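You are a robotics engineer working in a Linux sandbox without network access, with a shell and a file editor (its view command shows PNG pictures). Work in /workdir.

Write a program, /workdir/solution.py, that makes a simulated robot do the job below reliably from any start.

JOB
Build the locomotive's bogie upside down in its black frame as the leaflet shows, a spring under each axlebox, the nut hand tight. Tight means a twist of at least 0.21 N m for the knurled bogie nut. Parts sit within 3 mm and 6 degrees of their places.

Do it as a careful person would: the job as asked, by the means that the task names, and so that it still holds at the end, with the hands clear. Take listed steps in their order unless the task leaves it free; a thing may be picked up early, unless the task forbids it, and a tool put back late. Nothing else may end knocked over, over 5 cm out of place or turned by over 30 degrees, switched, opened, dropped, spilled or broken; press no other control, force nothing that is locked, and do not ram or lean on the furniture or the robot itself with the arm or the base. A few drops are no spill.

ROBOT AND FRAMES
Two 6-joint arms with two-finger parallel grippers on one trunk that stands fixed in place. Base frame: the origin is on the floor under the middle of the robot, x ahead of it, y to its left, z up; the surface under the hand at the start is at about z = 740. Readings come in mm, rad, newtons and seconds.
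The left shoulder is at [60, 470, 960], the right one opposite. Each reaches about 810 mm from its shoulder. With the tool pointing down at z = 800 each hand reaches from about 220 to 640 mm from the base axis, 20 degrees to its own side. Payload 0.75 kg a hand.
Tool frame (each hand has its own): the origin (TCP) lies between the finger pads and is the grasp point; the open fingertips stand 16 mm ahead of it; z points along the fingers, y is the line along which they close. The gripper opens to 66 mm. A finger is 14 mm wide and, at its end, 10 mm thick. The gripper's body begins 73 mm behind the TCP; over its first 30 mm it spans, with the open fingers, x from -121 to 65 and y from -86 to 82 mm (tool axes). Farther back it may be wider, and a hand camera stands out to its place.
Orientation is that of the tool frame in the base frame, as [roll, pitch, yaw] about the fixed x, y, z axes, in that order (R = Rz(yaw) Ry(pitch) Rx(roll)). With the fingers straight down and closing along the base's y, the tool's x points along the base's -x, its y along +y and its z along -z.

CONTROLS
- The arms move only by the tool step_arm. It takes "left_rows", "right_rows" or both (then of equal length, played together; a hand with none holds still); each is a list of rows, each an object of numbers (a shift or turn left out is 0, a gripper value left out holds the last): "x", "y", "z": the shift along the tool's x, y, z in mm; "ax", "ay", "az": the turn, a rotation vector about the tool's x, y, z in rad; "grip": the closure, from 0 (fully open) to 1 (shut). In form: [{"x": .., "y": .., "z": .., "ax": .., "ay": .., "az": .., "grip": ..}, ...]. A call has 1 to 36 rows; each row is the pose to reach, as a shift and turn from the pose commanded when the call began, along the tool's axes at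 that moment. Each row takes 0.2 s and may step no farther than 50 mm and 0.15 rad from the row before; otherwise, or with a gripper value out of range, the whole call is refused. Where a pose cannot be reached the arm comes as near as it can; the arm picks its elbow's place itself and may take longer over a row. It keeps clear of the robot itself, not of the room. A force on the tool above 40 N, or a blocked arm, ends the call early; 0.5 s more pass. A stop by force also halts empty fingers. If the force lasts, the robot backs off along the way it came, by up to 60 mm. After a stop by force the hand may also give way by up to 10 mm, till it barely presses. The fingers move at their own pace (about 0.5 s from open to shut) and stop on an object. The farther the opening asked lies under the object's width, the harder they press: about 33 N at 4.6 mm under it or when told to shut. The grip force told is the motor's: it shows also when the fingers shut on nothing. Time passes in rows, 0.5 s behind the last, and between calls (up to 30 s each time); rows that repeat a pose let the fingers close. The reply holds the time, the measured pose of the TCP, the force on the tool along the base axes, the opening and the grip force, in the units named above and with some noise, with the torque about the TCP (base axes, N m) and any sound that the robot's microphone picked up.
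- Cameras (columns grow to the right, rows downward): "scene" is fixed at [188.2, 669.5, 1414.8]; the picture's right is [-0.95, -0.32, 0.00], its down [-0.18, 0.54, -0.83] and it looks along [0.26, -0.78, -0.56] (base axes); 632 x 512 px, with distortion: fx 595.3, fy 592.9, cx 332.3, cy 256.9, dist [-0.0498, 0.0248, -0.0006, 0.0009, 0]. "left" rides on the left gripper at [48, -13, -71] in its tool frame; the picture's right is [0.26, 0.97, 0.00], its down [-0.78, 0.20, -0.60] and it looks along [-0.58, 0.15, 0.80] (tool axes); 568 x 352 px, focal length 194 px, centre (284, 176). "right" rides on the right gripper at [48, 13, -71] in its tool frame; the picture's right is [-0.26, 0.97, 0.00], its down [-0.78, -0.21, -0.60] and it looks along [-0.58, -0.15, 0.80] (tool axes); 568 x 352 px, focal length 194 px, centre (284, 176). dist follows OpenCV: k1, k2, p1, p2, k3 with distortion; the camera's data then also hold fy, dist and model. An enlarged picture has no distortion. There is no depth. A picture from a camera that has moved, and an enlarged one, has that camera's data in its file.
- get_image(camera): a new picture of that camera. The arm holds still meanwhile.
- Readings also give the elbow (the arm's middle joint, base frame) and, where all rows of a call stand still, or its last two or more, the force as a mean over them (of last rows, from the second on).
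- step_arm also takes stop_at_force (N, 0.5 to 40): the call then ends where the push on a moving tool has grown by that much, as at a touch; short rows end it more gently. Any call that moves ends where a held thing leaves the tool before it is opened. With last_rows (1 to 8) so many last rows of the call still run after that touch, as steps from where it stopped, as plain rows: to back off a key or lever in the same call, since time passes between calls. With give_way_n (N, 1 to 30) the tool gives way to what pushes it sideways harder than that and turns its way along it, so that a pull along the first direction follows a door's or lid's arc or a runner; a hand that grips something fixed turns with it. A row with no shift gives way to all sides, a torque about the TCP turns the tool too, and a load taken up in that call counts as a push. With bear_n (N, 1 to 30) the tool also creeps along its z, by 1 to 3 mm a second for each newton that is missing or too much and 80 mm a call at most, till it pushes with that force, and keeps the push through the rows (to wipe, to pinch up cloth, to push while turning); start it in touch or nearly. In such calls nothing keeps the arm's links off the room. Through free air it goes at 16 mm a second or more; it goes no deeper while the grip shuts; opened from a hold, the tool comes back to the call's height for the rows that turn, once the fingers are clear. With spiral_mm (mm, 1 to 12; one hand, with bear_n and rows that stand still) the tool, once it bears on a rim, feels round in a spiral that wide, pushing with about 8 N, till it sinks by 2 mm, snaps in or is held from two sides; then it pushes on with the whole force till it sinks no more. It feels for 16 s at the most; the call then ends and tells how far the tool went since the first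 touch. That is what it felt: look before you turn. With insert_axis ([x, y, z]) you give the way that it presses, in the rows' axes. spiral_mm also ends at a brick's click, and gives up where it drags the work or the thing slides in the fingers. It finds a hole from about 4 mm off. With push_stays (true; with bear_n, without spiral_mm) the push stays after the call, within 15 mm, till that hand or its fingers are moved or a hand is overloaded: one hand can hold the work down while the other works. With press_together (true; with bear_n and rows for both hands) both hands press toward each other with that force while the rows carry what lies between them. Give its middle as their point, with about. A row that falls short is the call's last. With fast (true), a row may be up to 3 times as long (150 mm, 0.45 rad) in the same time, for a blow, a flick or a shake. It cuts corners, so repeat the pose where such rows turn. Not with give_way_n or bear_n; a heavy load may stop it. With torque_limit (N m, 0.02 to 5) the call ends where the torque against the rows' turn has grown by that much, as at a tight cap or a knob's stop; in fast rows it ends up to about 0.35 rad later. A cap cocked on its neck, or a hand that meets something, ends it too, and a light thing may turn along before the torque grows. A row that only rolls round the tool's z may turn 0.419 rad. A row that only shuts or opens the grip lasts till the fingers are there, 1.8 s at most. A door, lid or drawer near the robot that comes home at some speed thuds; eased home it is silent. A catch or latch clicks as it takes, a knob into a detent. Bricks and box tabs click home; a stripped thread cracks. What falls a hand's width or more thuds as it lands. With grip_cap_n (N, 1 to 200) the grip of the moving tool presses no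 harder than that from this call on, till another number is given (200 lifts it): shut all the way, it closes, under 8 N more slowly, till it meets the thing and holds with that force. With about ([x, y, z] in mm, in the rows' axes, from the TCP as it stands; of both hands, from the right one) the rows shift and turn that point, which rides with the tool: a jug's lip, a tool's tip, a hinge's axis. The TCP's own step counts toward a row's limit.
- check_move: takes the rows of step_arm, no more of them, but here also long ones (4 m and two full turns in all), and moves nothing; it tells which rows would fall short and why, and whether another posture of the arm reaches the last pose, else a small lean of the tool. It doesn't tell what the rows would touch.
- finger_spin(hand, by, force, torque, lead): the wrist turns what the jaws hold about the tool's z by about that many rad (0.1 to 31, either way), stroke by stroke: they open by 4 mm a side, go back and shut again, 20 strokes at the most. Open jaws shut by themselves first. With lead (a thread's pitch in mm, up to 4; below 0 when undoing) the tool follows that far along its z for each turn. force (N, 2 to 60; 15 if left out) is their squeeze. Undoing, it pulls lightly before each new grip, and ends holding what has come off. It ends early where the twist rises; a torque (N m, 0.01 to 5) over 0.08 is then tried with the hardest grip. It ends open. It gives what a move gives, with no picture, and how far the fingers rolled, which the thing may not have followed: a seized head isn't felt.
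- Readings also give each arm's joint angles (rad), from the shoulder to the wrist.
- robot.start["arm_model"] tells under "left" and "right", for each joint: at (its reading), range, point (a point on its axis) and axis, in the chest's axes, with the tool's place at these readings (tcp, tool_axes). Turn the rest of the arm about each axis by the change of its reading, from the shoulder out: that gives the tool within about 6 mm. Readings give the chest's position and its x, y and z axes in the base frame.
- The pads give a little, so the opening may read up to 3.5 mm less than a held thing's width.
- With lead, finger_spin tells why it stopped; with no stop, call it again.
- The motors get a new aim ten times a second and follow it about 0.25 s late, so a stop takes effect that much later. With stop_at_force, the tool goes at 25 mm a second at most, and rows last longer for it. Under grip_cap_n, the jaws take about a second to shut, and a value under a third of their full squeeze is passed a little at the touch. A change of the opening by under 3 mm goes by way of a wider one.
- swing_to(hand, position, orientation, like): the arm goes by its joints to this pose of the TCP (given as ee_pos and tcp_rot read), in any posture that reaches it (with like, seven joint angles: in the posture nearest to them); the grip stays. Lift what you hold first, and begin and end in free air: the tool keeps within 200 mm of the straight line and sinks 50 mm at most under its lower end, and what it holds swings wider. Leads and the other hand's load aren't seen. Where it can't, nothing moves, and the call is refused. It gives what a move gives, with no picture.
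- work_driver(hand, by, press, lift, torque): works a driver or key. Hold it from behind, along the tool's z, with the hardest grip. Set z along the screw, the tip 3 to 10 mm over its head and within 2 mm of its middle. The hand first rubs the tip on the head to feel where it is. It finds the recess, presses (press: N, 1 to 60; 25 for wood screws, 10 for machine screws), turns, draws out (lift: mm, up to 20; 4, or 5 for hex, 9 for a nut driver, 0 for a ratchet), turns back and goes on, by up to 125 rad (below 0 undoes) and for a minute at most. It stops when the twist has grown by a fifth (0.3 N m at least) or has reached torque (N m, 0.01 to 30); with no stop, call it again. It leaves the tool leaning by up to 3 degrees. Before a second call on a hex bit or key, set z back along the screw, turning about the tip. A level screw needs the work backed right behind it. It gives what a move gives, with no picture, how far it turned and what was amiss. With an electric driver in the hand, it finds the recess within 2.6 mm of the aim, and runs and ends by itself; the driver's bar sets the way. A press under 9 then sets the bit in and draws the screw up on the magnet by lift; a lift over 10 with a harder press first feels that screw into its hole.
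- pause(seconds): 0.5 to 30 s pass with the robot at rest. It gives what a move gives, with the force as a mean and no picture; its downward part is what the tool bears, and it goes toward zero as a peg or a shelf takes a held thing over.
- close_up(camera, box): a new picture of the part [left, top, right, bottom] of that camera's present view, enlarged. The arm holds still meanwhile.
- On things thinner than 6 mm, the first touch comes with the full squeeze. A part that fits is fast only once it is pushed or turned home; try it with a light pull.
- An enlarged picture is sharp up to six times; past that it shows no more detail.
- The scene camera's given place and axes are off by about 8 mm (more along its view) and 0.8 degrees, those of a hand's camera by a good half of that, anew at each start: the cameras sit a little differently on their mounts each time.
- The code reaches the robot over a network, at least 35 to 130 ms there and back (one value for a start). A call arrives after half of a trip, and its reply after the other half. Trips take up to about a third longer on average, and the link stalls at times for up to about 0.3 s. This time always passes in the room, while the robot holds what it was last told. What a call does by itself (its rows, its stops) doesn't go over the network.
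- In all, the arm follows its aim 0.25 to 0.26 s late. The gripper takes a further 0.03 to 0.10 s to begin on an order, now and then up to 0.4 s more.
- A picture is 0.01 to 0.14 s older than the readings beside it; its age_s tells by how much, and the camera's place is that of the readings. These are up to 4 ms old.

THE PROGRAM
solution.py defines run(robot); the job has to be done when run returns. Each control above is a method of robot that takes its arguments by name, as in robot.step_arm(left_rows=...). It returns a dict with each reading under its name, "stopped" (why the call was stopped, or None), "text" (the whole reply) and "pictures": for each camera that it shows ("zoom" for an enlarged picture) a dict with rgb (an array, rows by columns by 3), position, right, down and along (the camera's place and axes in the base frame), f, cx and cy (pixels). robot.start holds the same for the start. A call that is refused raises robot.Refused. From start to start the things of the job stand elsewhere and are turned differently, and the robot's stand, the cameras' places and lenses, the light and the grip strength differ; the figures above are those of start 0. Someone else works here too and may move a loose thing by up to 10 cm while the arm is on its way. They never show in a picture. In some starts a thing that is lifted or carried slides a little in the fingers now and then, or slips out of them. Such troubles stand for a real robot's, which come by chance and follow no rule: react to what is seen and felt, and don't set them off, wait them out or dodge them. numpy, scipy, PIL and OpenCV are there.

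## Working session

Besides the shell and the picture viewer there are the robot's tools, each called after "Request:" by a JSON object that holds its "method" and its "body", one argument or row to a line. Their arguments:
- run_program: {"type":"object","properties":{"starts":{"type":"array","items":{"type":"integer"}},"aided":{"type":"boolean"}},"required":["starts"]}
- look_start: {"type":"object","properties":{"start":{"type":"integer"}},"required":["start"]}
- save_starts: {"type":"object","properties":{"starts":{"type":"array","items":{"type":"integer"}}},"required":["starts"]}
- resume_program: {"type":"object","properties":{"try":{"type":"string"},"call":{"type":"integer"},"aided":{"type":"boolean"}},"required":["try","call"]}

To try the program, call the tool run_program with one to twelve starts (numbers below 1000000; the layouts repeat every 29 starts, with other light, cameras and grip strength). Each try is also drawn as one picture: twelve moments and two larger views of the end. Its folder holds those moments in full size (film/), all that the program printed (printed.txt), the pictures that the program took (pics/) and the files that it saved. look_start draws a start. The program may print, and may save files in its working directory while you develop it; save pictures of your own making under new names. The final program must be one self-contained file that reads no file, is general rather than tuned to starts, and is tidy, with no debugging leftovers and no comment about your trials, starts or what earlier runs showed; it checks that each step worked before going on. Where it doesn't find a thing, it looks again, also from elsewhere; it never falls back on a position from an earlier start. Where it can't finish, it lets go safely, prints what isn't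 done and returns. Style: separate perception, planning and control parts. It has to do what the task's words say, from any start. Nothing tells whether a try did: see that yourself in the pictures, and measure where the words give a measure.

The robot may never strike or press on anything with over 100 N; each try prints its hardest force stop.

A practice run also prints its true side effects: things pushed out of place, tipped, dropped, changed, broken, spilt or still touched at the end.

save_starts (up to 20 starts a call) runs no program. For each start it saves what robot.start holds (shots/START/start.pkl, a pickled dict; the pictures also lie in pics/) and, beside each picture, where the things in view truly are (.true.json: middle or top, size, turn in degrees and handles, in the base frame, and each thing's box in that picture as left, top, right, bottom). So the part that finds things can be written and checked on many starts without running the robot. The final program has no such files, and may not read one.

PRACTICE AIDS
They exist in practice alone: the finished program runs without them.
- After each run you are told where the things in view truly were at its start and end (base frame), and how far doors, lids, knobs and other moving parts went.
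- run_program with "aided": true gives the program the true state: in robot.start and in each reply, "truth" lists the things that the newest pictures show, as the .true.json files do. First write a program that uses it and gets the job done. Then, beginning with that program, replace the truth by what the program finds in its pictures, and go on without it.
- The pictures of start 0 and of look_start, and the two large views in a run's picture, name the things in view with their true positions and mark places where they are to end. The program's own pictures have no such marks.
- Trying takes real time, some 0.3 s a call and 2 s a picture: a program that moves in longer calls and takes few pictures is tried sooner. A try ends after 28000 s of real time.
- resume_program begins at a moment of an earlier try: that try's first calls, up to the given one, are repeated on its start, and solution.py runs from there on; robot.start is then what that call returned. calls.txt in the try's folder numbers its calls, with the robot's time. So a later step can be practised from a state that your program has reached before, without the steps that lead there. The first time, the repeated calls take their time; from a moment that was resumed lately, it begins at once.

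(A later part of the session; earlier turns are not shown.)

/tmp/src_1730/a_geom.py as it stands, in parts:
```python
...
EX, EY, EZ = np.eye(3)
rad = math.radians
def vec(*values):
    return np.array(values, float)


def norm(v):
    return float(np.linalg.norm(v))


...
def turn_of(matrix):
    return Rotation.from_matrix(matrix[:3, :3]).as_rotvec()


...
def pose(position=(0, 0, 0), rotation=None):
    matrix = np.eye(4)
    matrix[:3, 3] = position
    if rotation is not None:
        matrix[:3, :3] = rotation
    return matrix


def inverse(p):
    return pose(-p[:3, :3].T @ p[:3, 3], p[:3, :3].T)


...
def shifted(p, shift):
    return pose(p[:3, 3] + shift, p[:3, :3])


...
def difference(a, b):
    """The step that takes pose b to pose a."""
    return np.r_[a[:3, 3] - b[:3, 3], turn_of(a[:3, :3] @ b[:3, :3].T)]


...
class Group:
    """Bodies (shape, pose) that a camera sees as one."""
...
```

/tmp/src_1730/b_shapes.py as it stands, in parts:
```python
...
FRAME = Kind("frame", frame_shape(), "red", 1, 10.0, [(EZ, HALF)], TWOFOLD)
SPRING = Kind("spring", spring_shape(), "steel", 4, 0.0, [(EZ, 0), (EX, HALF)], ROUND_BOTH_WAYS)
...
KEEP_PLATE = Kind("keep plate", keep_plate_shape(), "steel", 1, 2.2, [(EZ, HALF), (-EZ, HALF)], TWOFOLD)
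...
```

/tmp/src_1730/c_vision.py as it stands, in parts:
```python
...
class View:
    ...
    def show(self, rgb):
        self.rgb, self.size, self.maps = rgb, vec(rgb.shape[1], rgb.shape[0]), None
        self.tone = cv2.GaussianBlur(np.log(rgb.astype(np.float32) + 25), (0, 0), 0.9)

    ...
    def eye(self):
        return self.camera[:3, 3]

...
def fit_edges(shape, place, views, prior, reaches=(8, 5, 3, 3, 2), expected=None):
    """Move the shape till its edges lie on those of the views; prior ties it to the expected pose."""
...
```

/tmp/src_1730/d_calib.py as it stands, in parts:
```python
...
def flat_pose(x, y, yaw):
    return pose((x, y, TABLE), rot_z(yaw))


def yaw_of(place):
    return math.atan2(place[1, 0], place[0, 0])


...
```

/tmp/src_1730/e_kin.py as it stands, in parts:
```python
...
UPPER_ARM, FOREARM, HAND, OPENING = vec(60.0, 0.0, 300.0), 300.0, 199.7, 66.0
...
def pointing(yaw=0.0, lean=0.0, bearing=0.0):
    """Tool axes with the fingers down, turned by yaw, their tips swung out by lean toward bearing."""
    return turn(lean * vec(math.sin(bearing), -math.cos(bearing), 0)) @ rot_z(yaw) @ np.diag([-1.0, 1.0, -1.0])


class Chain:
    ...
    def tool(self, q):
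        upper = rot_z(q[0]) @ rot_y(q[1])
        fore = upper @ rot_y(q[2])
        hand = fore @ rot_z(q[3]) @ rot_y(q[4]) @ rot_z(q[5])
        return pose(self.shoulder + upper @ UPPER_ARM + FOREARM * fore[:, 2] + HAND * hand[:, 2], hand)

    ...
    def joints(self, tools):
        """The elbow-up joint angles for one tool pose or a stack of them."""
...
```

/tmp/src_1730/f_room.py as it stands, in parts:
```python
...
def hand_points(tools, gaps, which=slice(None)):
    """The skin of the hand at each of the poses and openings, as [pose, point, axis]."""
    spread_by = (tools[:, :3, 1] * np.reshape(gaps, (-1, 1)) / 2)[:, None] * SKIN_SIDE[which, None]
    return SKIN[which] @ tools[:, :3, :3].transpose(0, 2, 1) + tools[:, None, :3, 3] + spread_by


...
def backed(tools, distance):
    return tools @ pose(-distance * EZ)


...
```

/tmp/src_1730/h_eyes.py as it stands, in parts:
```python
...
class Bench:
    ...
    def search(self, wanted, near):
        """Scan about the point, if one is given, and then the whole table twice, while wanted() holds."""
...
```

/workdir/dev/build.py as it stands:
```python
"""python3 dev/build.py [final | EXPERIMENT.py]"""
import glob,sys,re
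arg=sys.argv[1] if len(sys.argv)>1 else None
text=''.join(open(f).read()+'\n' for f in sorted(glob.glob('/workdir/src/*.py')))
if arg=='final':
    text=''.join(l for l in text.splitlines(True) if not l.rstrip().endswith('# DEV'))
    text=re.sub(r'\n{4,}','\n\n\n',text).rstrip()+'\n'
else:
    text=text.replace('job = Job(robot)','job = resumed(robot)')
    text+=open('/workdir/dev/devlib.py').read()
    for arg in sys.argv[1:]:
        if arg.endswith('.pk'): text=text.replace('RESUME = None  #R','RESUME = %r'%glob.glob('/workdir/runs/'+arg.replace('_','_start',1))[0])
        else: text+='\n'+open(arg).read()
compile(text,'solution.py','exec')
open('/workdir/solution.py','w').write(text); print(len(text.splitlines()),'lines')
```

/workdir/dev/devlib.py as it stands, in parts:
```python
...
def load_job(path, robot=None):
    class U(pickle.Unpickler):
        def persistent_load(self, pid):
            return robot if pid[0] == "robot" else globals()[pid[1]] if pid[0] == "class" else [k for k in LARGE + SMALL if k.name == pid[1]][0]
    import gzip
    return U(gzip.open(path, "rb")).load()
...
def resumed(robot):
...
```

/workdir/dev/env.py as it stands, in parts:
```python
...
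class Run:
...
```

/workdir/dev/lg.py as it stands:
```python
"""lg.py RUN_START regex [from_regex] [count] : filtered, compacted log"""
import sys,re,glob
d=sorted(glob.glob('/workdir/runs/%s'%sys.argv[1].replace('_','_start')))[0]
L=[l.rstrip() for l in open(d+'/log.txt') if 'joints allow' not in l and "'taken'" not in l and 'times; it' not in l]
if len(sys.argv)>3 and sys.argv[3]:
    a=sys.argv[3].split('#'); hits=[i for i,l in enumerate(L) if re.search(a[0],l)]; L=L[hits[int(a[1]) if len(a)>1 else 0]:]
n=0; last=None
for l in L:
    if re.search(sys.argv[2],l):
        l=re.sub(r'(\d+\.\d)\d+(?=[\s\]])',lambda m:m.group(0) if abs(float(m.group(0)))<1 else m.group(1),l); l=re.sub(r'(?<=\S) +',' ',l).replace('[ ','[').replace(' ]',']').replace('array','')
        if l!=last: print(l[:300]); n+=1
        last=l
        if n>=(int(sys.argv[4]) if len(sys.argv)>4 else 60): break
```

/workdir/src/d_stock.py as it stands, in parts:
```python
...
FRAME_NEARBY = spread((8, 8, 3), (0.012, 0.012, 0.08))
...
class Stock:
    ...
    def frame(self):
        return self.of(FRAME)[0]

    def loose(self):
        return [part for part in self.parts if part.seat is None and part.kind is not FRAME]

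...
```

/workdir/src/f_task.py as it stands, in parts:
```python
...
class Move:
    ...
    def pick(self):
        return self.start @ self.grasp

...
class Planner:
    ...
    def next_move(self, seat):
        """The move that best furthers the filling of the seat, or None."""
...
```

```bash
cd /workdir; python3 dev/lg.py 048_5 'PLAN|TROUBLE|SEATED|BARRED|LOST|DEAD|FINISH|!!|frame|hunt|view|rows' 'PLAN keep' 75 | cut -c1-150 | grep -v "rows.* 2 " | paste -sd' ' | sed 's/  */ /g; s/ frame/\nframe/g; s/ hunt/\nhunt/g; s/ PLAN/\nPLAN/g'; echo; python3 dev/lg.py 048_0 'PLAN|TROUBLE|SEATED|BARRED|LOST|DEAD|FINISH|!!|frame|hunt|held|rows' 'PLAN wheel' 60 | cut -c1-150
```

```text
PLAN keep plate right seat [473.2 -156.3 764.0] [449.2 -440.0 795.4] cost 0.23 lean [0.12 0.19] 44.0 58.0 53.0 [0. 0. 8.] t 774.9 cpu 90.6 rows 482 right 30 [473.3 -153.3 853.1] 65.9 view 127 f 194 rows 485 right 8 [474.1 -155.8 782.1] 58.1 rows 494 right 23 [450.4 -442.2 864.0] 43.6 view 128 f 194
frame 0.65 435 [4.2 0.76 -1.7 -0.43 0.42 1.0] z 737.71 rows 496 right 4 [451.5 -436.4 835.5] 43.6 view 129 f 194 view 130 f 194
frame 0.69 214 [2.1 0.09 0.13 -1.0 -0.2 -0.06] z 737.84 rows 499 right 3 [456.3 -438.9 841.6] 43.6 view 131 f 194 view 132 f 194
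frame 0.6 206 [8.9 3.9 3.2 0.8 0.14 -0.03] z 741.04 rows 502 right 3 [463.7 -434.0 841.8] 43.6 view 133 f 194 view 134 f 194
frame 0.61 209 [5.5 -0.51 -0.78 0.54 0.28 0.03] z 740.27 rows 505 right 3 [470.8 -434.1 842.2] 43.6 view 135 f 194 view 136 f 194
frame 0.54 156 [10.0 -1.6 -0.34 0.16 -0.07 0.48] z 739.92 rows 508 right 3 [481.5 -437.3 842.6] 43.6 view 137 f 194 view 138 f 194
frame 0.45 137 [6.3 -10.6 -2.6 0.75 -0.01 -0.76] z 737.24 TROUBLE the keep plate could not be lined up rows 511 right 6 [481.1 -438.7 869.3] 43.6 rows 512 right 21 [401.9 -125.4 798.2] 43.6 view 139 f 194 rows 514 right 4 [402.0 -129.7 775.3] 43.6 rows 519 right 5 [401.1 -127.3 788.9] 52.2
PLAN keep plate right seat [399.8 -127.6 754.] [486.9 -448.8 793.2] cost 0.95 lean [0. 0.78] 44.0 58.0 53.0 [0. -0. 13.] t 826.6 cpu 96.5 rows 521 right 7 [399.5 -129.2 835.6] 65.4 view 140 f 194 rows 524 right 7 [402.2 -124.4 777.] 57.8 rows 533 right 22 [488.0 -449.8 868.2] 43.5 view 141 f 194
frame 0.49 346 [10.0 17.1 3.0 -1.0 -2.5 -0.72] z 740.31 rows 535 right 7 [494.5 -428.7 848.3] 43.5 view 142 f 194 view 143 f 194
frame 0.53 278 [6.5 -2.8 0.8 -0.07 2.1 0.19] z 741.11 rows 538 right 3 [502.3 -434.3 854.7] 43.5 view 144 f 198 view 145 f 194
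frame 0.25 201 [8.7 -1.8 -2.8 0.88 0.28 0.44] z 738.24 rows 541 right 9 [499.6 -436.5 981.7] 43.5 view 146 f 194
hunt 0.46 352 [-57.8 -45.6 1.9 1.0 -0.38 88.0]

PLAN wheel set right seat [494.4 66.5 790.9] [441.2 -315.9 791.4] cost 3.3 lean [46.9 14.7] 13.0 27.0 22.0 [0. 0. 6.] t 840.2 cpu 90.3
      rows 512 right 2 [529.6 -305.1 849.3] 38.9
      rows 513 right 36 [492.3 46.0 865.7] 38.9
      rows 514 right 3 [491.1 50.0 866.6] 38.9
      rows 516 right 2 [490.2 50.6 866.3] 27.3
      rows 517 right 8 [485.7 58.8 801.7] 27.3
      rows 518 right 2 [487.4 66.2 800.1] 27.3
      rows 519 right 2 [487.8 64.9 795.4] 27.3
      rows 520 right 2 [487.0 65.3 793.2] 27.3
      rows 521 right 2 [487.0 65.8 793.3] 12.5
      rows 522 right 2 [487.8 66.0 793.6] 12.5
      rows 523 right 2 [488.8 65.9 794.1] 12.5
      rows 524 right 2 [487.6 65.2 798.9] 12.5
      rows 525 right 2 [488.3 66.6 805.1] 12.5
      rows 526 right 10 [505.9 85.2 874.4] 12.5
      rows 527 right 30 [270.5 -54.5 934.5] 12.5
      rows 528 right 14 [263.2 -58.9 1078.1] 12.5
      rows 529 right 13 [244.1 -54.8 954.1] 12.5
      rows 530 right 27 [435.7 -317.1 867.5] 12.5
  frame 0.64 280 [-0.7 -0.73 -1.1 0.05 0.22 -0.64] z 740.67
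      rows 532 right 4 [438.5 -315.7 841.1] 12.5
  held 0.42 331 [-0.03 -0.22 0.81 0.02 0.27 0.09] true-fit [0.62 0.66 -1.0] tilt 11/2
  frame 0.62 416 [-1.1 -0.34 1.2 0.4 0.41 0.16] z 741.93
      rows 535 right 3 [440.3 -318.3 851.8] 12.5
  held 0.44 334 [0.08 -0.26 0.06 -0.11 -0.05 -0.4] true-fit [1.2 1.5 -1.6] tilt 11/0
  frame 0.6 317 [1. -0.41 -1.4 -0.48 -0.65 0.15] z 740.46
      rows 538 right 3 [439.3 -320.0 844.5] 12.5
  held 0.47 331 [0.11 -0.06 -0.14 -0.03 -0.04 -0.1] true-fit [0.52 1.7 -2.1] tilt 12/0
  frame 0.65 364 [-0.93 0.51 1.4 0.4 0.48 -0.16] z 741.86
      rows 541 right 3 [439.9 -319.1 851.1] 12.5
  held 0.5 329 [0.58 -0.14 -0.13 0.05 0.37 0.19] true-fit [0.48 1.9 -1.5] tilt 12/0
  frame 0.57 305 [0.72 -0.22 -0.93 -0.24 -0.43 0.1] z 740.94
      rows 544 right 3 [438.3 -317.4 844.4] 12.5
  held 0.5 329 [-0.05 0.01 0.03 0. -0.02 0.01] true-fit [-0.04 1.5 -1.2] tilt 12/0
  frame 0.64 376 [-0.45 0.38 0.43 0.13 0.43 -0.15] z 741.36
TROUBLE the wheel set could not be lined up
      rows 547 right 6 [439.3 -317.2 872.0] 12.5
      rows 548 right 21 [335.2 -193.2 807.2] 12.5
  held 0.45 327 [0.06 0.05 -0.05 -0.02 0.1 -0.09] true-fit [0.18 0.63 -2.5] tilt 12/1
      rows 550 right 3 [335.9 -190.8 793.9] 12.5
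      rows 551 right 2 [335.1 -191.2 789.0] 12.5
      rows 552 right 2 [334.6 -191.1 785.0] 12.5
      rows 553 right 2 [333.5 -191.9 782.9] 12.6
      rows 554 right 2 [333.5 -192.8 781.5] 22.5
      rows 555 right 5 [329.8 -194.9 803.4] 22.5
PLAN wheel set right seat [334.6 -192.6 779.] [440.3 -316.4 791.5] cost 0.22 lean [0. 0.42] 13.0 27.0 22.0 [0. 0. 6.] t 914.6 cpu 98.7
      rows 556 right 2 [329.8 -194.8 803.9] 39.5
      rows 557 right 11 [335.4 -189.8 854.8] 39.5
      rows 559 right 2 [335.8 -189.0 856.3] 27.6
      rows 560 right 7 [333.8 -193.4 791.5] 27.6
      rows 561 right 2 [333.5 -193.8 785.1] 27.6
      rows 562 right 2 [333.0 -194.0 783.6] 27.6
      rows 563 right 2 [334.0 -193.5 783.2] 27.6
      rows 564 right 2 [334.2 -193.2 782.9] 12.1
      rows 565 right 2 [334.1 -193.1 782.9] 12.1
      rows 566 right 2 [336.0 -190.5 786.8] 12.1
      rows 567 right 2 [336.3 -191.0 796.3] 12.1
      rows 568 right 21 [435.0 -317.5 869.7] 12.1
  frame 0.78 834 [0.19 -0.22 0.16 0.27 -0.23 0.43] z 741.52
      rows 570 right 4 [443.7 -316.7 847.3] 12.1
```

```bash
cd /workdir; cat > /tmp/t.py <<'EOF'
exec(open('/workdir/dev/env.py').read())
R=Run('048_5'); R.show([128,130,132,134,141,146],cols=2,size=700)
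EOF
python3 /tmp/t.py; sed -n '1,/^class Fit/p' src/c_vision.py | head -120
```

```text
# ======================================================================================
# Perception: pictures, and fitting a shape's edges to them
# ======================================================================================

class View:
    """One picture, with the pose of its camera (x right, y down, z ahead)."""

    def __init__(self, picture, camera):
        self.f, self.centre = picture["f"], vec(picture["cx"], picture["cy"]) - 0.5
        self.camera, self.screens = camera, []
        self.show(picture["rgb"])

    def show(self, rgb):
        self.rgb, self.size, self.maps = rgb, vec(rgb.shape[1], rgb.shape[0]), None
        self.tone = cv2.GaussianBlur(np.log(rgb.astype(np.float32) + 25), (0, 0), 0.9)

    def showing(self, image, blur):
        """The same view with the edges of another, single-channel image."""
        view = copy.copy(self)
        view.tone, view.maps = cv2.GaussianBlur(np.dstack([image] * 3).astype(np.float32), (0, 0), blur), None
        return view

    def cut(self, point, half, grain):
        """The part of the view within half (mm) of the point, at no less than grain (mm) a pixel."""
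        scale = self.scale_at(point)
        low = np.clip(self.project(point) - half * scale, 0, self.size - 24).astype(int)
        high = np.clip(self.project(point) + half * scale, low + 24, self.size).astype(int)
        factor = min(1.0, 1 / (grain * scale))
        view = copy.copy(self)
        view.show(cv2.resize(self.rgb[low[1]:high[1], low[0]:high[0]], None, fx=factor, fy=factor, interpolation=cv2.INTER_AREA))
        view.f, view.centre = self.f * factor, (self.centre - low + 0.5) * factor - 0.5
        return view

    def screened(self, bodies):
        """The same view, knowing that these bodies (shape, pose) hide what lies behind them."""
        view = copy.copy(self)
        view.screens = self.screens + [(shape, place, -0.3) for shape, place in bodies]
        return view

    def scale_at(self, point):
        return self.f / max(self.local(point)[2], 20.0)

    def chroma(self):
        """Each pixel's log ratios of red to green and of green to blue."""
        return -np.diff(np.log(cv2.GaussianBlur(self.rgb.astype(np.float32), (0, 0), 1.1) + 4), axis=2)

    @property
    def eye(self):
        return self.camera[:3, 3]

    def local(self, points):
        return (np.asarray(points, float) - self.eye) @ self.camera[:3, :3]

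    def project(self, points):
        local = self.local(points)
        return self.centre + self.f * local[..., :2] / np.maximum(local[..., 2:], 1.0)

    def rays(self, pixels):
        flat = (np.asarray(pixels, float) - self.centre) / self.f
        return unit(np.concatenate([flat, np.ones(flat.shape[:-1] + (1,))], -1)) @ self.camera[:3, :3].T

    def on_level(self, pixels, height):
        rays = self.rays(pixels)
        return self.eye + rays * ((height - self.eye[2]) / np.minimum(rays[..., 2:], -1e-3))

    def sees(self, points, border=3):
        """Which points lie in the picture and behind none of its screens (shape, pose, margin)."""
        pixels = self.project(points)
        seen = (self.local(points)[:, 2] > 5) & ((pixels > border) & (pixels < self.size - 1 - border)).all(1)
        for shape, place, margin in self.screens:
            if seen.any():
                back = inverse(place)
                seen[seen] = ~shape.hides(apply(back, points[seen]), apply(back, self.eye), margin)
        return seen

    def sample(self, image, pixels):
        grid = np.asarray(pixels, np.float32)
        return cv2.remap(image, grid[..., 0], grid[..., 1], cv2.INTER_LINEAR, borderMode=cv2.BORDER_REPLICATE)

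    def edges_of(self, shape, place):
        """The shape's visible edge points: in space, in the picture, and their normals there."""
        points, tangents = shape.outline(apply(inverse(place), self.eye))
        points, tangents = apply(place, points), tangents @ place[:3, :3].T
        seen = self.sees(points)
        points, tangents = points[seen], tangents[seen]
        pixels = self.project(points)
        along = self.project(points + 0.1 * tangents) - pixels
        scale = 0.1 * self.f / self.local(points)[:, 2]
        keep = np.linalg.norm(along, axis=1) > 0.3 * scale
        along = unit(along[keep])
        return points[keep], pixels[keep], np.c_[-along[:, 1], along[:, 0]]

    def contrast(self, pixels, normals, reach):
        """How strongly the picture changes across each edge point, at each offset within reach."""
        offsets = np.arange(-reach - 2, reach + 3)
        line = pixels[:, None] + offsets[None, :, None] * normals[:, None]
        along = 1.5 * np.c_[normals[:, 1], -normals[:, 0]][:, None]
        ahead, behind = self.sample(self.tone, line + along), self.sample(self.tone, line - along)
        profile = (ahead + behind + self.sample(self.tone, line)) / 3
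        across = np.linalg.norm(profile[:, 2:] - profile[:, :-2], axis=2) / 2
        lengthwise = np.linalg.norm(ahead - behind, axis=2)[:, 1:-1] / 3
        return np.maximum(across - lengthwise, 0)

    def nearest_edges(self, pixels, normals, reach):
        """For each point, the offset of the likeliest edge along its normal and its weight."""
        strength = self.contrast(pixels, normals, reach)
        before, here, after = strength[:, :-2], strength[:, 1:-1], strength[:, 2:]
        offsets = np.arange(-reach, reach + 1)
        weight = here ** 2 / (here ** 2 + EDGE_CONTRAST ** 2)
        merit = np.sqrt(here) * weight * (here >= before) * (here > after) * np.exp(-1.5 * (offsets / reach) ** 2)
        rows, best = np.arange(len(pixels)), merit.argmax(1)
        b, h, a = before[rows, best], here[rows, best], after[rows, best]
        fine = np.clip(0.5 * (a - b) / np.maximum(2 * h - a - b, 1e-6), -0.5, 0.5)
        return offsets[best] + fine, weight[rows, best] * (merit[rows, best] > 0)

    def pixel_rates(self, points, normals):
        """How each point's pixel moves along its normal as the point moves in space."""
        local = self.local(points)
        rates = np.c_[normals, -(normals * local[:, :2]).sum(1) / local[:, 2]] * (self.f / local[:, 2:])
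        return rates @ self.camera[:3, :3].T
```

View /tmp/a.png

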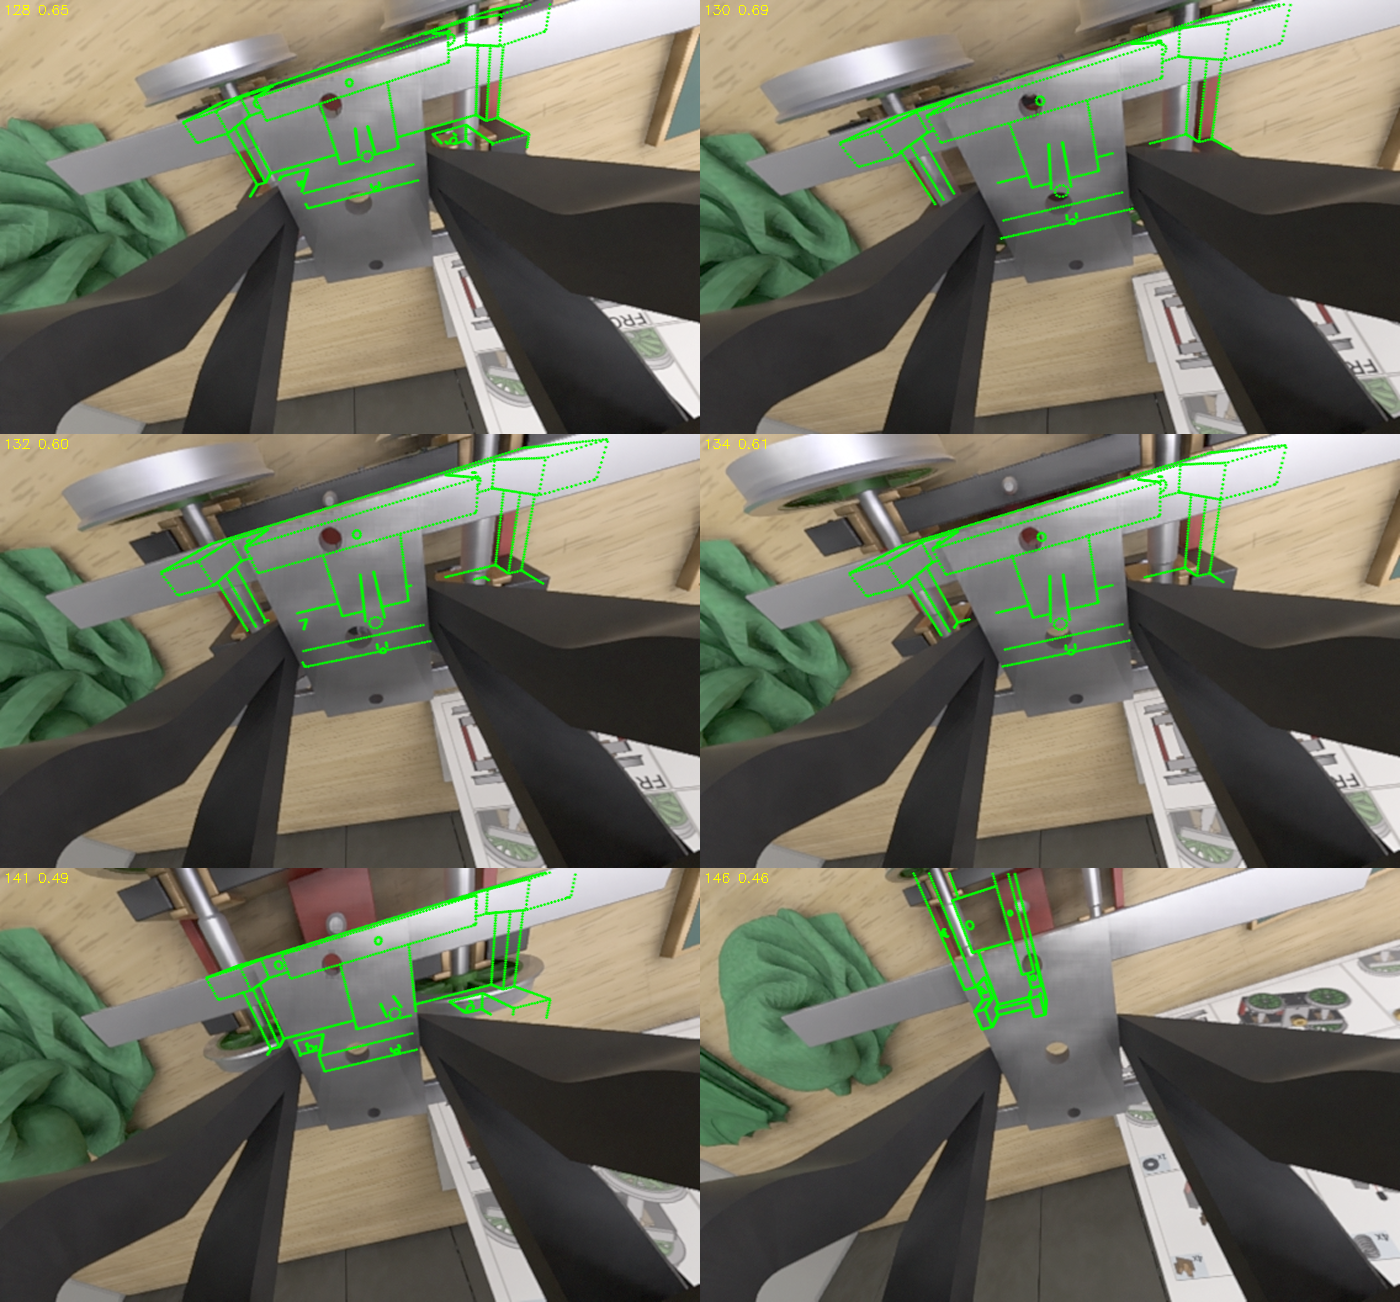

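```bash
cd /workdir; sed -n '/^class Shape/,/^def [a-z]/p' src/a_geom.py | sed -n '/def outline/,$p'; sed -n '/^class Group/,/^def \|^class [A-FH-Z]/p' src/*.py | head -30; ls runs/048_start5/*.pk runs/048_start0/*.pk runs/043_start[16]/*.pk runs/039*/*.pk | xargs -n1 basename | tr '\n' ' '
```

```text
    def outline(self, eye):
        """Points and tangents of the edges and contours seen from the eye (own axes)."""
        points, tangents = [self.points], [self.tangents]
        for place, radii, heights in self.barrels:
            local = place[:3, :3].T @ (eye - place[:3, 3])
            reach, bearing = math.hypot(local[0], local[1]), math.atan2(local[1], local[0])
            if reach > 1.05 * radii.max():
                for a in (bearing + np.arccos(radii / reach), bearing - np.arccos(radii / reach)):
                    points.append(apply(place, np.c_[radii * np.cos(a), radii * np.sin(a), heights]))
                    tangents.append(np.tile(place[:3, 2], (len(radii), 1)))
        points, tangents = np.vstack(points), np.vstack(tangents)
        seen = ~self.hides(points, eye)
        return points[seen], tangents[seen]


class Group:
    """Bodies (shape, pose) that a camera sees as one."""

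    def __init__(self, bodies):
        self.bodies = bodies

    def outline(self, eye):
        outlines = []
        for index, (shape, place) in enumerate(self.bodies):
            points, tangents = shape.outline(apply(inverse(place), eye))
            points, tangents = apply(place, points), tangents @ place[:3, :3].T
            for other, where in self.bodies[:index] + self.bodies[index + 1:]:
                seen = ~other.hides(apply(inverse(where), points), apply(inverse(where), eye))
                points, tangents = points[seen], tangents[seen]
            outlines.append(np.c_[points, tangents])
        return np.hsplit(np.vstack(outlines), 2)
class Group:
    """Bodies (shape, pose) that a camera sees as one."""

    def __init__(self, bodies):
        self.bodies = bodies

    def outline(self, eye):
        outlines = []
        for index, (shape, place) in enumerate(self.bodies):
            points, tangents = shape.outline(apply(inverse(place), eye))
            points, tangents = apply(place, points), tangents @ place[:3, :3].T
            for other, where in self.bodies[:index] + self.bodies[index + 1:]:
                seen = ~other.hides(apply(inverse(where), points), apply(inverse(where), eye))
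                points, tangents = points[seen], tangents[seen]
            outlines.append(np.c_[points, tangents])
        return np.hsplit(np.vstack(outlines), 2)

# ======================================================================================
# The things of the job and the hand, as shapes
# ======================================================================================

TABLE = 740.0
BOARD_HALF, MAT_HALF, BOARD_HEIGHT = vec(135.0, 180.0), vec(130.0, 175.0), 10.0
KEEP_PLATE_REST, WASHER_REST, WHEEL_SET_RESTS = vec(38, -95, 24), vec(-100, -90, 20), ((58, 20, 51), (58, 125, 51))
PLATE_TOP, SLOT_FLOOR, STUD_TOP, BOGIE_HALF = 52.0, 14.0, 78.0, vec(99, 53)
SLOTS = [(x, y) for x in (60.0, -60.0) for y in (30.0, -30.0)]
TIP, PAD_X, COIL_PITCH = 16.0, 3.8, 2.85


def board_shape():
job_0680.pk job_0754.pk job_0796.pk job_0829.pk job_0870nut.pk job_0934snug.pk job_1109.pk job_0096.pk job_0163.pk job_0196.pk job_0235.pk job_0346.pk job_0380.pk job_0442.pk job_0497.pk job_0560.pk job_0603.pk job_0670.pk job_0763.pk job_0820.pk job_0847nut.pk job_0923trouble.pk job_1048trouble.pk job_1101trouble.pk job_1155trouble.pk job_1208trouble.pk job_1261trouble.pk job_1314trouble.pk job_1367trouble.pk job_1420trouble.pk job_1473trouble.pk job_1526trouble.pk job_1579trouble.pk job_0075.pk job_0108.pk job_0136.pk job_0166.pk job_0204.pk job_0247.pk job_0299.pk job_0351.pk job_0407.pk job_0474.pk job_0530.pk job_0571.pk job_0602.pk job_0634nut.pk job_0080.pk job_0140.pk job_0185.pk job_0233.pk job_0311.pk job_0348.pk job_0402.pk job_0456.pk job_0511.pk job_0546trouble.pk job_0592.pk job_0650.pk job_0684.pk job_0721.pk job_0755nut.pk job_0075.pk job_0104.pk job_0129.pk job_0158.pk job_0201.pk job_0229.pk job_0260.pk job_0295.pk job_0301trouble.pk job_0309trouble.pk job_0318trouble.pk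 job_0325trouble.pk job_0374.pk job_0417.pk job_0480.pk job_0510trouble.pk job_0549trouble.pk 
```

```bash
cd /workdir; grep -n "def hides" -A22 src/a_geom.py; cat > dev/t_frame.py <<'EOF'
exec(open('/workdir/dev/env.py').read())
import glob
def cases(run,kind):
    R=Run(run); out=[]
    for f in sorted(glob.glob(R.d+'/job_*[0-9].pk')):
        j=load_job(f); e=[s for s in j.seats if not s.part]
        if e and e[0].kind is kind: break
    fits=R.fits; first=[i for i,f in enumerate(fits) if f[1]==kind.name and i+1<len(fits) and fits[i+1][1]=='frame' and fits[i+1][0]==f[0]+1 and R.view(f[0]).gap<45][0]
    grasp=inverse(fits[first][2])@R.view(fits[first][0]).tool
    part=min([p for p in j.stock.loose() if p.kind is kind],key=lambda p:norm(p.middle-j.right.chain.shoulder))
    zoom=None
    for f in fits[first-1:first+9]:
        v=R.view(f[0])
        if f[1]=='frame' and abs(v.gap-R.view(fits[first][0]).gap)<2: out.append((v,zoom))
        zoom=v if f[1]==kind.name else None
    return j,part,grasp,out
def screened(view,bodies,m):
    view=copy.copy(view); view.screens=view.screens+[(s,p,m) for s,p in bodies]; return view
if __name__=='__main__':
  for run in ('048_5','048_0','043_1','043_6','039_10'):
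    j,part,grasp,V=cases(run,KEEP_PLATE); S=j.stock; F=S.frame.pose
    for v,z in V[:4]:
        part.pose=v.tool@inverse(grasp); riders=[p for p in S.parts if p.seat and p.kind is not SPRING]
        whole=Group([(FRAME.shape,np.eye(4))]+[(p.kind.shape,p.seat.pose) for p in riders]); s='%s %d'%(run,v.n)
        for m in (-0.3,2,4):
            w=screened(v,[part.body],m); D=[]
            for d in ((0,0),(3,0),(-3,0),(0,3),(0,-3)):
                st=shifted(F,vec(*d,0)); fit=fit_edges(whole,st,[w],FRAME_NEARBY,(7,5,3,2),flat_pose(*st[:2,3],yaw_of(st))); D.append(difference(fit.pose,F)[:3])
                if d==(0,0): f0=fit
            s+=' | %.2f %d %s sd %.1f'%(f0.score,f0.count,np.round(D[0],1),norm(np.std(D,0)))
        print(s)
EOF
python3 dev/t_frame.py
```

```text
191:    def hides(self, points, eye, grown=-SKIN):
192-        """Which of the points the body hides from the eye."""
193-        rays, offsets = unit(points - eye), self.middles - eye
194-        apart = np.arccos(np.clip((rays @ unit(offsets).T).max(0, initial=-1), -1, 1))
195-        chosen = apart < np.arcsin(np.minimum((self.radii + 1) / np.linalg.norm(offsets, axis=1), 1)) + 0.01
196-        if not chosen.any():
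197-            return np.zeros(len(points), bool)
198-        start = self.heights(points, chosen) - grown
199-        slope = self.heights([eye], chosen) - grown - start
200-        with np.errstate(divide="ignore", invalid="ignore"):
201-            share = -start / slope
202-        enter = np.where(slope < 0, share, 0).max(0)
203-        leave = np.where(slope >= 0, share, 1).min(0)
204-        return (np.minimum(leave, 1) > np.maximum(enter, 0)).any(0)
205-
206-    def outline(self, eye):
207-        """Points and tangents of the edges and contours seen from the eye (own axes)."""
208-        points, tangents = [self.points], [self.tangents]
209-        for place, radii, heights in self.barrels:
210-            local = place[:3, :3].T @ (eye - place[:3, 3])
211-            reach, bearing = math.hypot(local[0], local[1]), math.atan2(local[1], local[0])
212-            if reach > 1.05 * radii.max():
213-                for a in (bearing + np.arccos(radii / reach), bearing - np.arccos(radii / reach)):
048_5 128 | 0.55 1640 [ 1.6 -0.2  1. ] sd 3.1 | 0.55 1329 [ 1.8  0.3 -0.1] sd 2.7 | 0.61 653 [ 1.9  0.5 -0.2] sd 2.7
048_5 130 | 0.39 1389 [ 0.4 -0.7  1.4] sd 3.0 | 0.44 1025 [-0.2 -0.5  1.4] sd 2.8 | 0.61 480 [ 0.6 -0.9  1.4] sd 2.1
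048_5 132 | 0.54 1530 [1.6 0.1 0.6] sd 2.6 | 0.55 1375 [1.7 0.1 0.7] sd 2.4 | 0.56 1268 [1.7 0.1 0.9] sd 2.5
048_5 134 | 0.53 1898 [1.5 0.2 0.3] sd 2.1 | 0.54 1451 [1.5 0.2 0.4] sd 2.2 | 0.51 1152 [1.1 0.4 0.4] sd 1.9
048_0 147 | 0.63 2204 [-1.1 -0.6 -0.6] sd 1.7 | 0.65 1870 [-1.1 -0.6 -0.6] sd 1.9 | 0.65 1316 [-1.2 -0.7 -0.4] sd 1.9
048_0 149 | 0.64 1519 [-0.8 -0.9 -0.4] sd 1.3 | 0.66 1239 [-0.9 -0.9 -0.4] sd 1.1 | 0.66 1095 [-0.9 -0.9 -0.3] sd 0.8
048_0 150 | 0.50 1673 [-0.9 -0.3  0.2] sd 0.6 | 0.50 1212 [-1.1 -0.4  0.7] sd 0.6 | 0.52 938 [-1.1 -0.7  0.7] sd 0.7Traceback (most recent call last):
  File "/workdir/dev/t_frame.py", line 21, in <module>
    j,part,grasp,V=cases(run,KEEP_PLATE); S=j.stock; F=S.frame.pose
                   ~~~~~^^^^^^^^^^^^^^^^
  File "/workdir/dev/t_frame.py", line 8, in cases
    fits=R.fits; first=[i for i,f in enumerate(fits) if f[1]==kind.name and i+1<len(fits) and fits[i+1][1]=='frame' and fits[i+1][0]==f[0]+1 and R.view(f[0]).gap<45][0]
                                                                                                                                                 ~~~~~~^^^^^^
  File "<string>", line 55, in view
KeyError: 153
```

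```bash
cd /workdir; for d in runs/0[234]*; do [ -f $d/log.txt ] && grep -H -E "held thing left|has left the fingers|thud" $d/log.txt | cut -c1-200; done | head -40; echo; for d in runs/039* runs/043* runs/048*; do echo $d; grep -h "  held" $d/log.txt | sed 's/\[ */[/' | awk '{gsub(/[\[\]]/," "); x=$4;y=$5;z=$6; if (x*x+y*y+z*z>6 || $7*$7+$8*$8+$9*$9>40) print "   ",$2,$3,x,y,z,$7,$8,$9}'; done
```

```text
runs/043_start1/log.txt:  !! 923 step_arm stopped in row 36 (right hand): the held thing left the tool; the commanded {}
runs/043_start1/log.txt:TROUBLE the nut has left the fingers
runs/043_start7/log.txt:  !! 413 step_arm stopped in row 10 (left hand): the held thing left the tool; the commanded  {}
runs/043_start7/log.txt:TROUBLE the axlebox has left the fingers
runs/048_start5/log.txt:  !! 549 step_arm stopped in row 8 (right hand): the held thing left the tool; the commanded  {'heard': 'thud'}
runs/048_start5/log.txt:TROUBLE the keep plate has left the fingers

runs/039_start10
    0.22 305 -0.4 0.11 4.25 -0.1 -0.9 -0.24
    0.39 227 4.83 -0.06 0.71 -0.08 0.71 -0.29
    0.37 231 4.72 -0.1 0.83 -0.1 0.65 -0.36
runs/043_start0
runs/043_start1
runs/043_start3
runs/043_start4
runs/043_start6
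    0.52 406 0.27 -0.05 1.04 -0.13 -16.23 -0.74
runs/043_start7
runs/048_start0
    0.35 330 -4.13 0. 0.55 -0.03 -0.26 -0.25
runs/048_start2
runs/048_start5
    0.76 471 0.26 0.02 5.79 0.44 -0.3 -0.02
runs/048_start9
```

```bash
cd /workdir; python3 dev/lg.py 043_7 'PLAN|TROUBLE|LOST|!!|grip|rows 4(0[6-9]|1[0-4])|spot' 'rows 39[0-9]' 22 | cut -c1-170; cat > /tmp/t.py <<'EOF'
exec(open('/workdir/dev/env.py').read())
R=Run('048_5'); print(max(R.raw)); R.show([147,148,149,150,151,152],cols=3,size=450,overlay=False)
EOF
python3 /tmp/t.py; ls runs/048_start5/film | head -20; grep -c . runs/048_start5/calls.txt; sed -n '545,551p' runs/048_start5/calls.txt | cut -c1-200
```

```text
PLAN axlebox left table [407.5 248.0 751.0] [416. -16. 761.] cost 1.0 lean [14.9 15.] 18.6 32.6 27.6 [0. 0. 11.] t 639.8 cpu 98.9
      rows 406 left 2 [408.5 237.3 805.1] 32.1
      rows 407 left 5 [408. 240.6 771.2] 32.1
      rows 408 left 2 [407.1 244.9 764.2] 32.1
      rows 409 left 2 [405.3 246.4 759.] 32.1
      rows 410 left 2 [408.1 244.4 760.9] 32.1
      rows 411 left 2 [408.3 244.4 761.3] 18.2
  grip -0.69 18.2 18.6 [-0.18 -0.35 -0.29 -0.07 0.43 0.02]
      rows 412 left 4 [409.5 245.2 773.4] 18.2
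  !! 413 step_arm stopped in row 10 (left hand): the held thing left the tool; the commanded {}
      rows 413 left 27 STOP [425.0 208.1 859.9] 0.0
TROUBLE the axlebox has left the fingers
      rows 414 left 2 [424.7 208.8 859.0] 8.0
LOST axlebox [425.5 211.4 887.3]
  spot axlebox [389.6 253.2 754.] 0.74 [389.5 253.2 751.0]
PLAN axlebox left table [389.5 253.2 751.0] [416. -16. 761.] cost 1.3 lean [7.5 7.5] 18.6 32.6 27.6 [-2.5 0. 11.] t 718.6 cpu 105.7
  grip -0.68 17.6 18.6 [1.2 0.18 -0.67 0.13 -0.16 -0.22]
PLAN axlebox right seat [415.7 -15.7 761.] [425.6 -354.5 778.0] cost 0.71 lean [0. 0.51] 18.6 26.6 27.6 [0. 0. 8.] t 693.0 cpu 109.4
  grip 0.46 17.9 18.6 [0.12 -0.01 0.06 0.02 -0.69 0.27]
TROUBLE no axlebox can be reached
359
00_0s.png
01_41s.png
02_94s.png
03_147s.png
04_206s.png
05_318s.png
06_442s.png
07_679s.png
08_801s.png
09_940s.png
10_1161s.png
11_1342s.png
877
545 873.7 s step_arm
546 873.8 s get_image
547 883.3 s step_arm
548 883.4 s get_image
549 886.1 s step_arm
550 887.2 s step_arm
551 889.3 s step_arm
```

View /tmp/a.png

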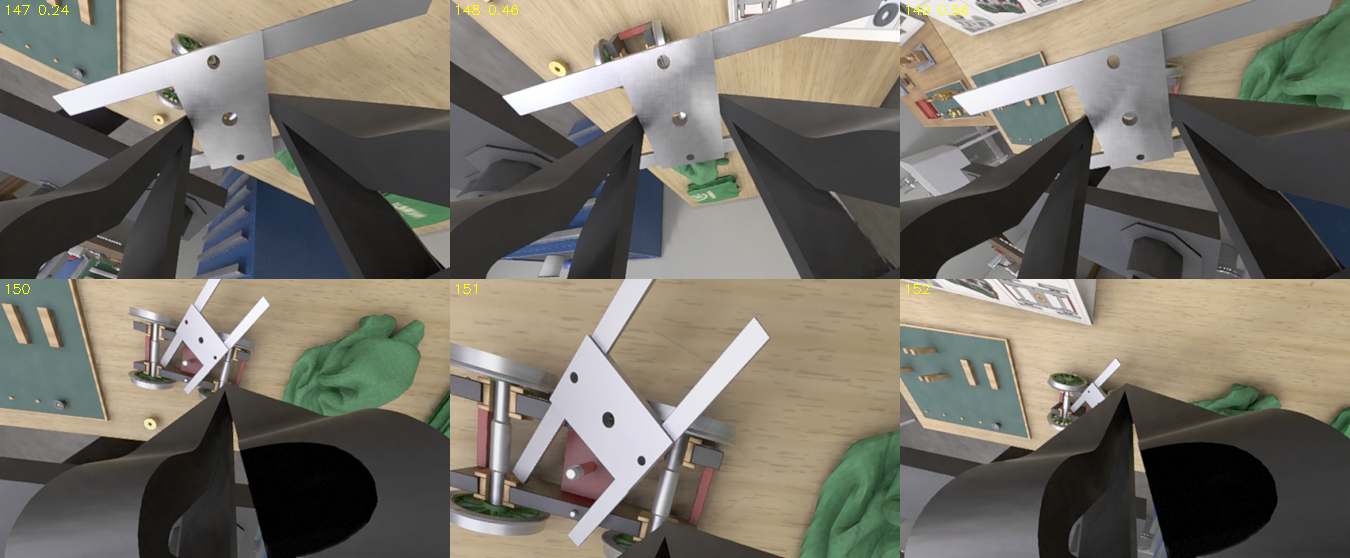

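```bash
cd /workdir; python3 dev/lg.py 048_2 'PLAN|TROUBLE|!!|rows' 'PLAN spring left table \[349.2' 14 | cut -c1-170; grep -h "robot's body\|meet" runs/0[0-3]*/log.txt runs/04[0-7]*/log.txt | cut -c1-200 | head -8; cat > /tmp/t.py <<'EOF'
exec(open('/workdir/dev/t_plan.py').read().split("if __name__")[0])
import glob
j=load_job(sorted(glob.glob('/workdir/runs/048_start2/job_*trouble.pk'))[0]); a=j.left
print(a.tool, a.read, backed(a.tool,HAND)[:3,3], a.reply['left_elbow'])
m=j.planner.next_move([s for s in j.seats if not s.part][0]); print(m.pick, a.chain.joints(m.pick))
P=hand_points(m.pick[None],25)[0]; print(P.min(0),P.max(0)); P=hand_points(a.tool[None],25)[0]; print(P.min(0),P.max(0))
print(a.reply['text'][:900])
EOF
python3 /tmp/t.py; ls runs/048_start2/film
```

```text
[[  0.92  -0.     0.39 332.61]
 [ -0.    -1.     0.   200.44]
 [  0.39  -0.    -0.92 783.66]
 [  0.     0.     0.     1.  ]] [-0.97  0.38  2.17  0.81  0.48  1.57] [255.4  200.4  967.83] [155.7, 334.5, 1214.1]
[[  0.92   0.01   0.38 339.13]
 [  0.01  -1.     0.   201.2 ]
 [  0.38  -0.    -0.92 757.99]
 [  0.     0.     0.     1.  ]] [-0.93  0.46  2.16  0.86  0.42  1.43]
[178.11 116.85 740.53] [373.61 285.19 945.77]
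[171.42 116.41 766.19] [366.57 284.43 971.27]
time_s: 433.7
left_ee_pos: [330.4, 195.5, 784.4]
left_tcp_rot: [-3.098, -0.414, -0.108]
left_force: [-3.7, 3.7, 4.7]
left_torque: [0.22, 0.03, 0.21]
left_finger_gap: 25.4
left_grip_force: 0.1
left_joint angles: [0.965, 0.38, 0.0, 2.171, -0.81, 0.476, -1.567]
left_elbow: [155.7, 334.5, 1214.1]
left hand out of reach, approached as far as the arm can: row 3 (row 3: the arm would meet the robot's body; short by 10.0 mm and 0.0 rad)
right_ee_pos: [310.4, -463.0, 1015.1]
right_tcp_rot: [3.065, -0.033, 3.122]
right_force: [5.7, 1.2, 0.1]
right_torque: [-0.07, -0.08, -0.02]
right_finger_gap: 44.8
right_grip_force: 0.1
right_joint angles: [-0.033, -0.325, 0.0, 2.059, 0.077, 1.442, -0.024]
right_elbow: [18.2, -469.9, 1261.1]
left joints allow a turn about the tool's z of: [1.396, -4.538]
chest position: [-0.1, 0.1, 960.0]
chest axes: [[1.0, 0.0, 0.0], [0.0, 1.0, 0.0], [0.0, 0.0, 1.0]]
00_0s.png
01_28s.png
02_61s.png
03_88s.png
04_123s.png
05_160s.png
06_202s.png
07_255s.png
08_321s.png
09_404s.png
10_505s.png
11_603s.pngTraceback (most recent call last):
  File "/workdir/dev/lg.py", line 6, in <module>
    a=sys.argv[3].split('#'); hits=[i for i,l in enumerate(L) if re.search(a[0],l)]; L=L[hits[int(a[1]) if len(a)>1 else 0]:]
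                                                                                         ~~~~^^^^^^^^^^^^^^^^^^^^^^^^^^^^^^
IndexError: list index out of range
```

View /workdir/runs/048_start2/film/10_505s.png

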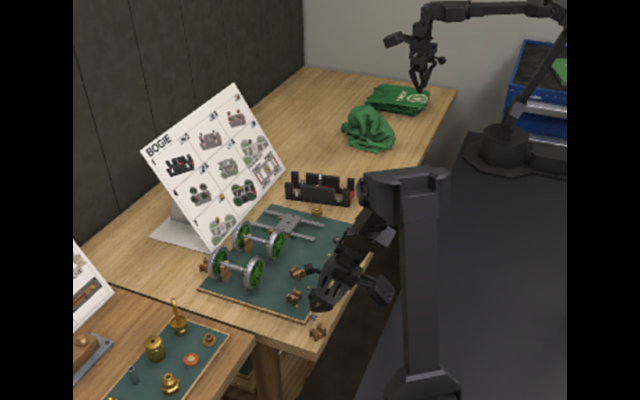

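```bash
cd /workdir; cat > dev/e_body.py <<'EOF'
def run(robot):
    job = resumed(robot)
    for arm in (job.left, job.right):
        s = np.sign(arm.chain.shoulder[1])
        for y, z, yaw, lean in ((200, 758, 180, -22.5), (200, 800, 180, -22.5), (200, 860, 180, -22.5), (50, 758, 180, -22.5), (200, 758, 180, 0), (200, 758, 90, 0), (200, 758, 0, 0), (100, 758, 180, -40), (100, 758, 0, -40), (100, 758, 90, -40), (100, 758, 135, -22), (-30, 758, 180, -22))[:12 if s > 0 else 3]:
            axes = pointing(rad(yaw), rad(-lean), 0)
            tools = [pose((400, s * y, 950), axes)] + [pose((x, s * y, z), axes) for x in range(400, 190, -10)]
            back, rows = inverse(arm.aim), []
            for t in tools:
                step = back @ t
                rows.append(dict(zip(("x", "y", "z", "ax", "ay", "az"), map(float, np.r_[step[:3, 3], turn_of(step)]))))
            r = robot.check_move(**{arm.side + "_rows": rows})
            import re
            m = re.search(r"row (\d+): the arm would meet the robot's body; short by ([\d.]+)", r["text"])
            if m:
                t = shifted(tools[int(m[1]) - 1], float(m[2]) * EX); P = hand_points(t[None], 25)[0]; low = P[P[:, 2] < 900]
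                print(arm.side, y, z, yaw, lean, "tcp x", t[0, 3], "least", P[P[:, 0].argmin()], "least low", low[low[:, 0].argmin()], "wrist", backed(t, HAND)[:3, 3])
            else:
                print(arm.side, y, z, yaw, lean, r["text"][:260].replace("\n", " "))
EOF
python3 dev/build.py dev/e_body.py
```

```text
2863 lines
```

Request:
{"method": "run_program", "body": {
  "starts": [2],
  "aided": true
}}

```text
start 2: the program ran to its end; ended at 1 s after 15 calls; force stops 0; side effects: none; picture: runs/049_start2/film.png
truly, at the start (base frame, mm): bogie frame middle [512.0, -227.0, 779.0], turned 10.0 degrees; bogie spring middle [343.0, -9.0, 747.0], turned -158.0 degrees; bronze axlebox middle [400.0, 175.0, 761.0], turned 74.0 degrees; bogie spring middle [341.0, 114.0, 747.0], turned 149.0 degrees; bronze axlebox middle [642.0, 153.0, 751.0], turned 94.0 degrees; bogie spring middle [345.0, 199.0, 746.0], turned 90.0 degrees; bronze axlebox middle [427.0, 104.0, 761.0], turned -15.0 degrees; bogie spring middle [323.0, -105.0, 747.0], turned 114.0 degrees; bronze axlebox middle [317.0, 238.0, 751.0], turned -118.0 degrees; wheel set middle [545.0, 169.0, 791.0], turned -90.0 degrees; wheel set middle [545.0, 64.0, 791.0], turned -90.0 degrees; keep plate middle [525.0, -50.0, 764.0], turned 0.0 degrees; thick washer middle [387.0, -45.0, 760.0], turned -90.0 degrees; knurled bogie nut middle [479.0, -128.0, 759.0], turned 7.0 degrees; bogie parts board middle [487.0, 45.0, 766.0], turned -90.0 degrees; whistle disc middle [509.0, 343.0, 758.0], turned -90.0 degrees
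truly, at the end (base frame, mm): bogie frame middle [512.0, -227.0, 779.0], turned 10.0 degrees; bogie spring middle [343.0, -9.0, 747.0], turned -158.0 degrees; bronze axlebox middle [400.0, 175.0, 761.0], turned 74.0 degrees; bogie spring middle [341.0, 114.0, 747.0], turned 149.0 degrees; bronze axlebox middle [642.0, 153.0, 751.0], turned 94.0 degrees; bogie spring middle [345.0, 199.0, 746.0], turned 90.0 degrees; bronze axlebox middle [427.0, 104.0, 761.0], turned -15.0 degrees; bogie spring middle [323.0, -105.0, 747.0], turned 114.0 degrees; bronze axlebox middle [317.0, 238.0, 751.0], turned -118.0 degrees; wheel set middle [545.0, 169.0, 791.0], turned -90.0 degrees; wheel set middle [545.0, 64.0, 791.0], turned -90.0 degrees; keep plate middle [525.0, -50.0, 764.0], turned 0.0 degrees; thick washer middle [387.0, -45.0, 760.0], turned -90.0 degrees; knurled bogie nut middle [479.0, -128.0, 759.0], turned 7.0 degrees; bogie parts board middle [487.0, 45.0, 766.0], turned -90.0 degrees; whistle disc middle [509.0, 343.0, 758.0], turned -90.0 degrees
left 200 758 180 -22.5 tcp x 335.0 least [174.13 228.   832.8 ] least low [174.13 228.   832.8 ] wrist [258.58 200.   942.5 ]
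left 200 800 180 -22.5 tcp x 216.0 least [ 55.13 228.   874.8 ] least low [ 55.13 228.   874.8 ] wrist [139.58 200.   984.5 ]
left 200 860 180 -22.5 every row is in reach
left 50 758 180 -22.5 tcp x 335.0 least [174.13  78.   832.8 ] least low [174.13  78.   832.8 ] wrist [258.58  50.   942.5 ]
left 200 758 180 0 tcp x 204.0 least [ 84.   228.   888.67] least low [ 84.   228.   888.67] wrist [204.  200.  957.7]
left 200 758 90 0 tcp x 254.0 least [170. 229. 832.] least low [170. 229. 832.] wrist [254.  200.  957.7]
left 200 758 0 0 tcp x 232.0 least [165. 176. 830.] least low [165. 176. 830.] wrist [232.  200.  957.7]
left 100 758 180 -40 tcp x 348.0 least [172.08 128.   780.96] least low [172.08 128.   780.96] wrist [219.64 100.   910.98]
left 100 758 0 -40 tcp x 278.0 least [131.36  60.   882.98] least low [131.36  60.   882.98] wrist [149.64 100.   910.98]
left 100 758 90 -40 left hand would fall short: row 2, 3, 4, 5, 6, 7, 8, 9, 10, 11, 12, 13, 14, 15, 16, 17, 18, 19, 20, 21, 22 (row 2: joint 6 at its end (1 is at the shoulder); short by 174.0 mm and 0.0 rad; no clear posture reaches the last pose from here)
left 100 758 135 -22 left hand would fall short: row 1, 2, 3, 4, 5, 6, 7, 8, 9, 10, 11, 12, 13, 14, 15, 16, 17, 18, 19, 20, 21, 22 (row 1: joint 6 at its end (1 is at the shoulder); short by 13.0 mm and 0.314 rad; no clear posture reaches the last pose from here)
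left -30 758 180 -22 left hand would fall short: row 1, 2, 3, 4, 5, 6, 7, 8, 9, 10, 11, 12, 13, 14, 15, 16, 17, 18, 19, 20, 21, 22 (row 1: the arm would meet the other arm; short by 50.0 mm and 0.873 rad; no clear posture reaches the last pose from here; it does with the tool turn
right 200 758 180 -22.5 tcp x 335.0 least [ 174.13 -172.    832.8 ] least low [ 174.13 -172.    832.8 ] wrist [ 258.58 -200.    942.5 ]
right 200 800 180 -22.5 tcp x 216.0 least [  55.13 -172.    874.8 ] least low [  55.13 -172.    874.8 ] wrist [ 139.58 -200.    984.5 ]
right 200 860 180 -22.5 every row is in reach
```

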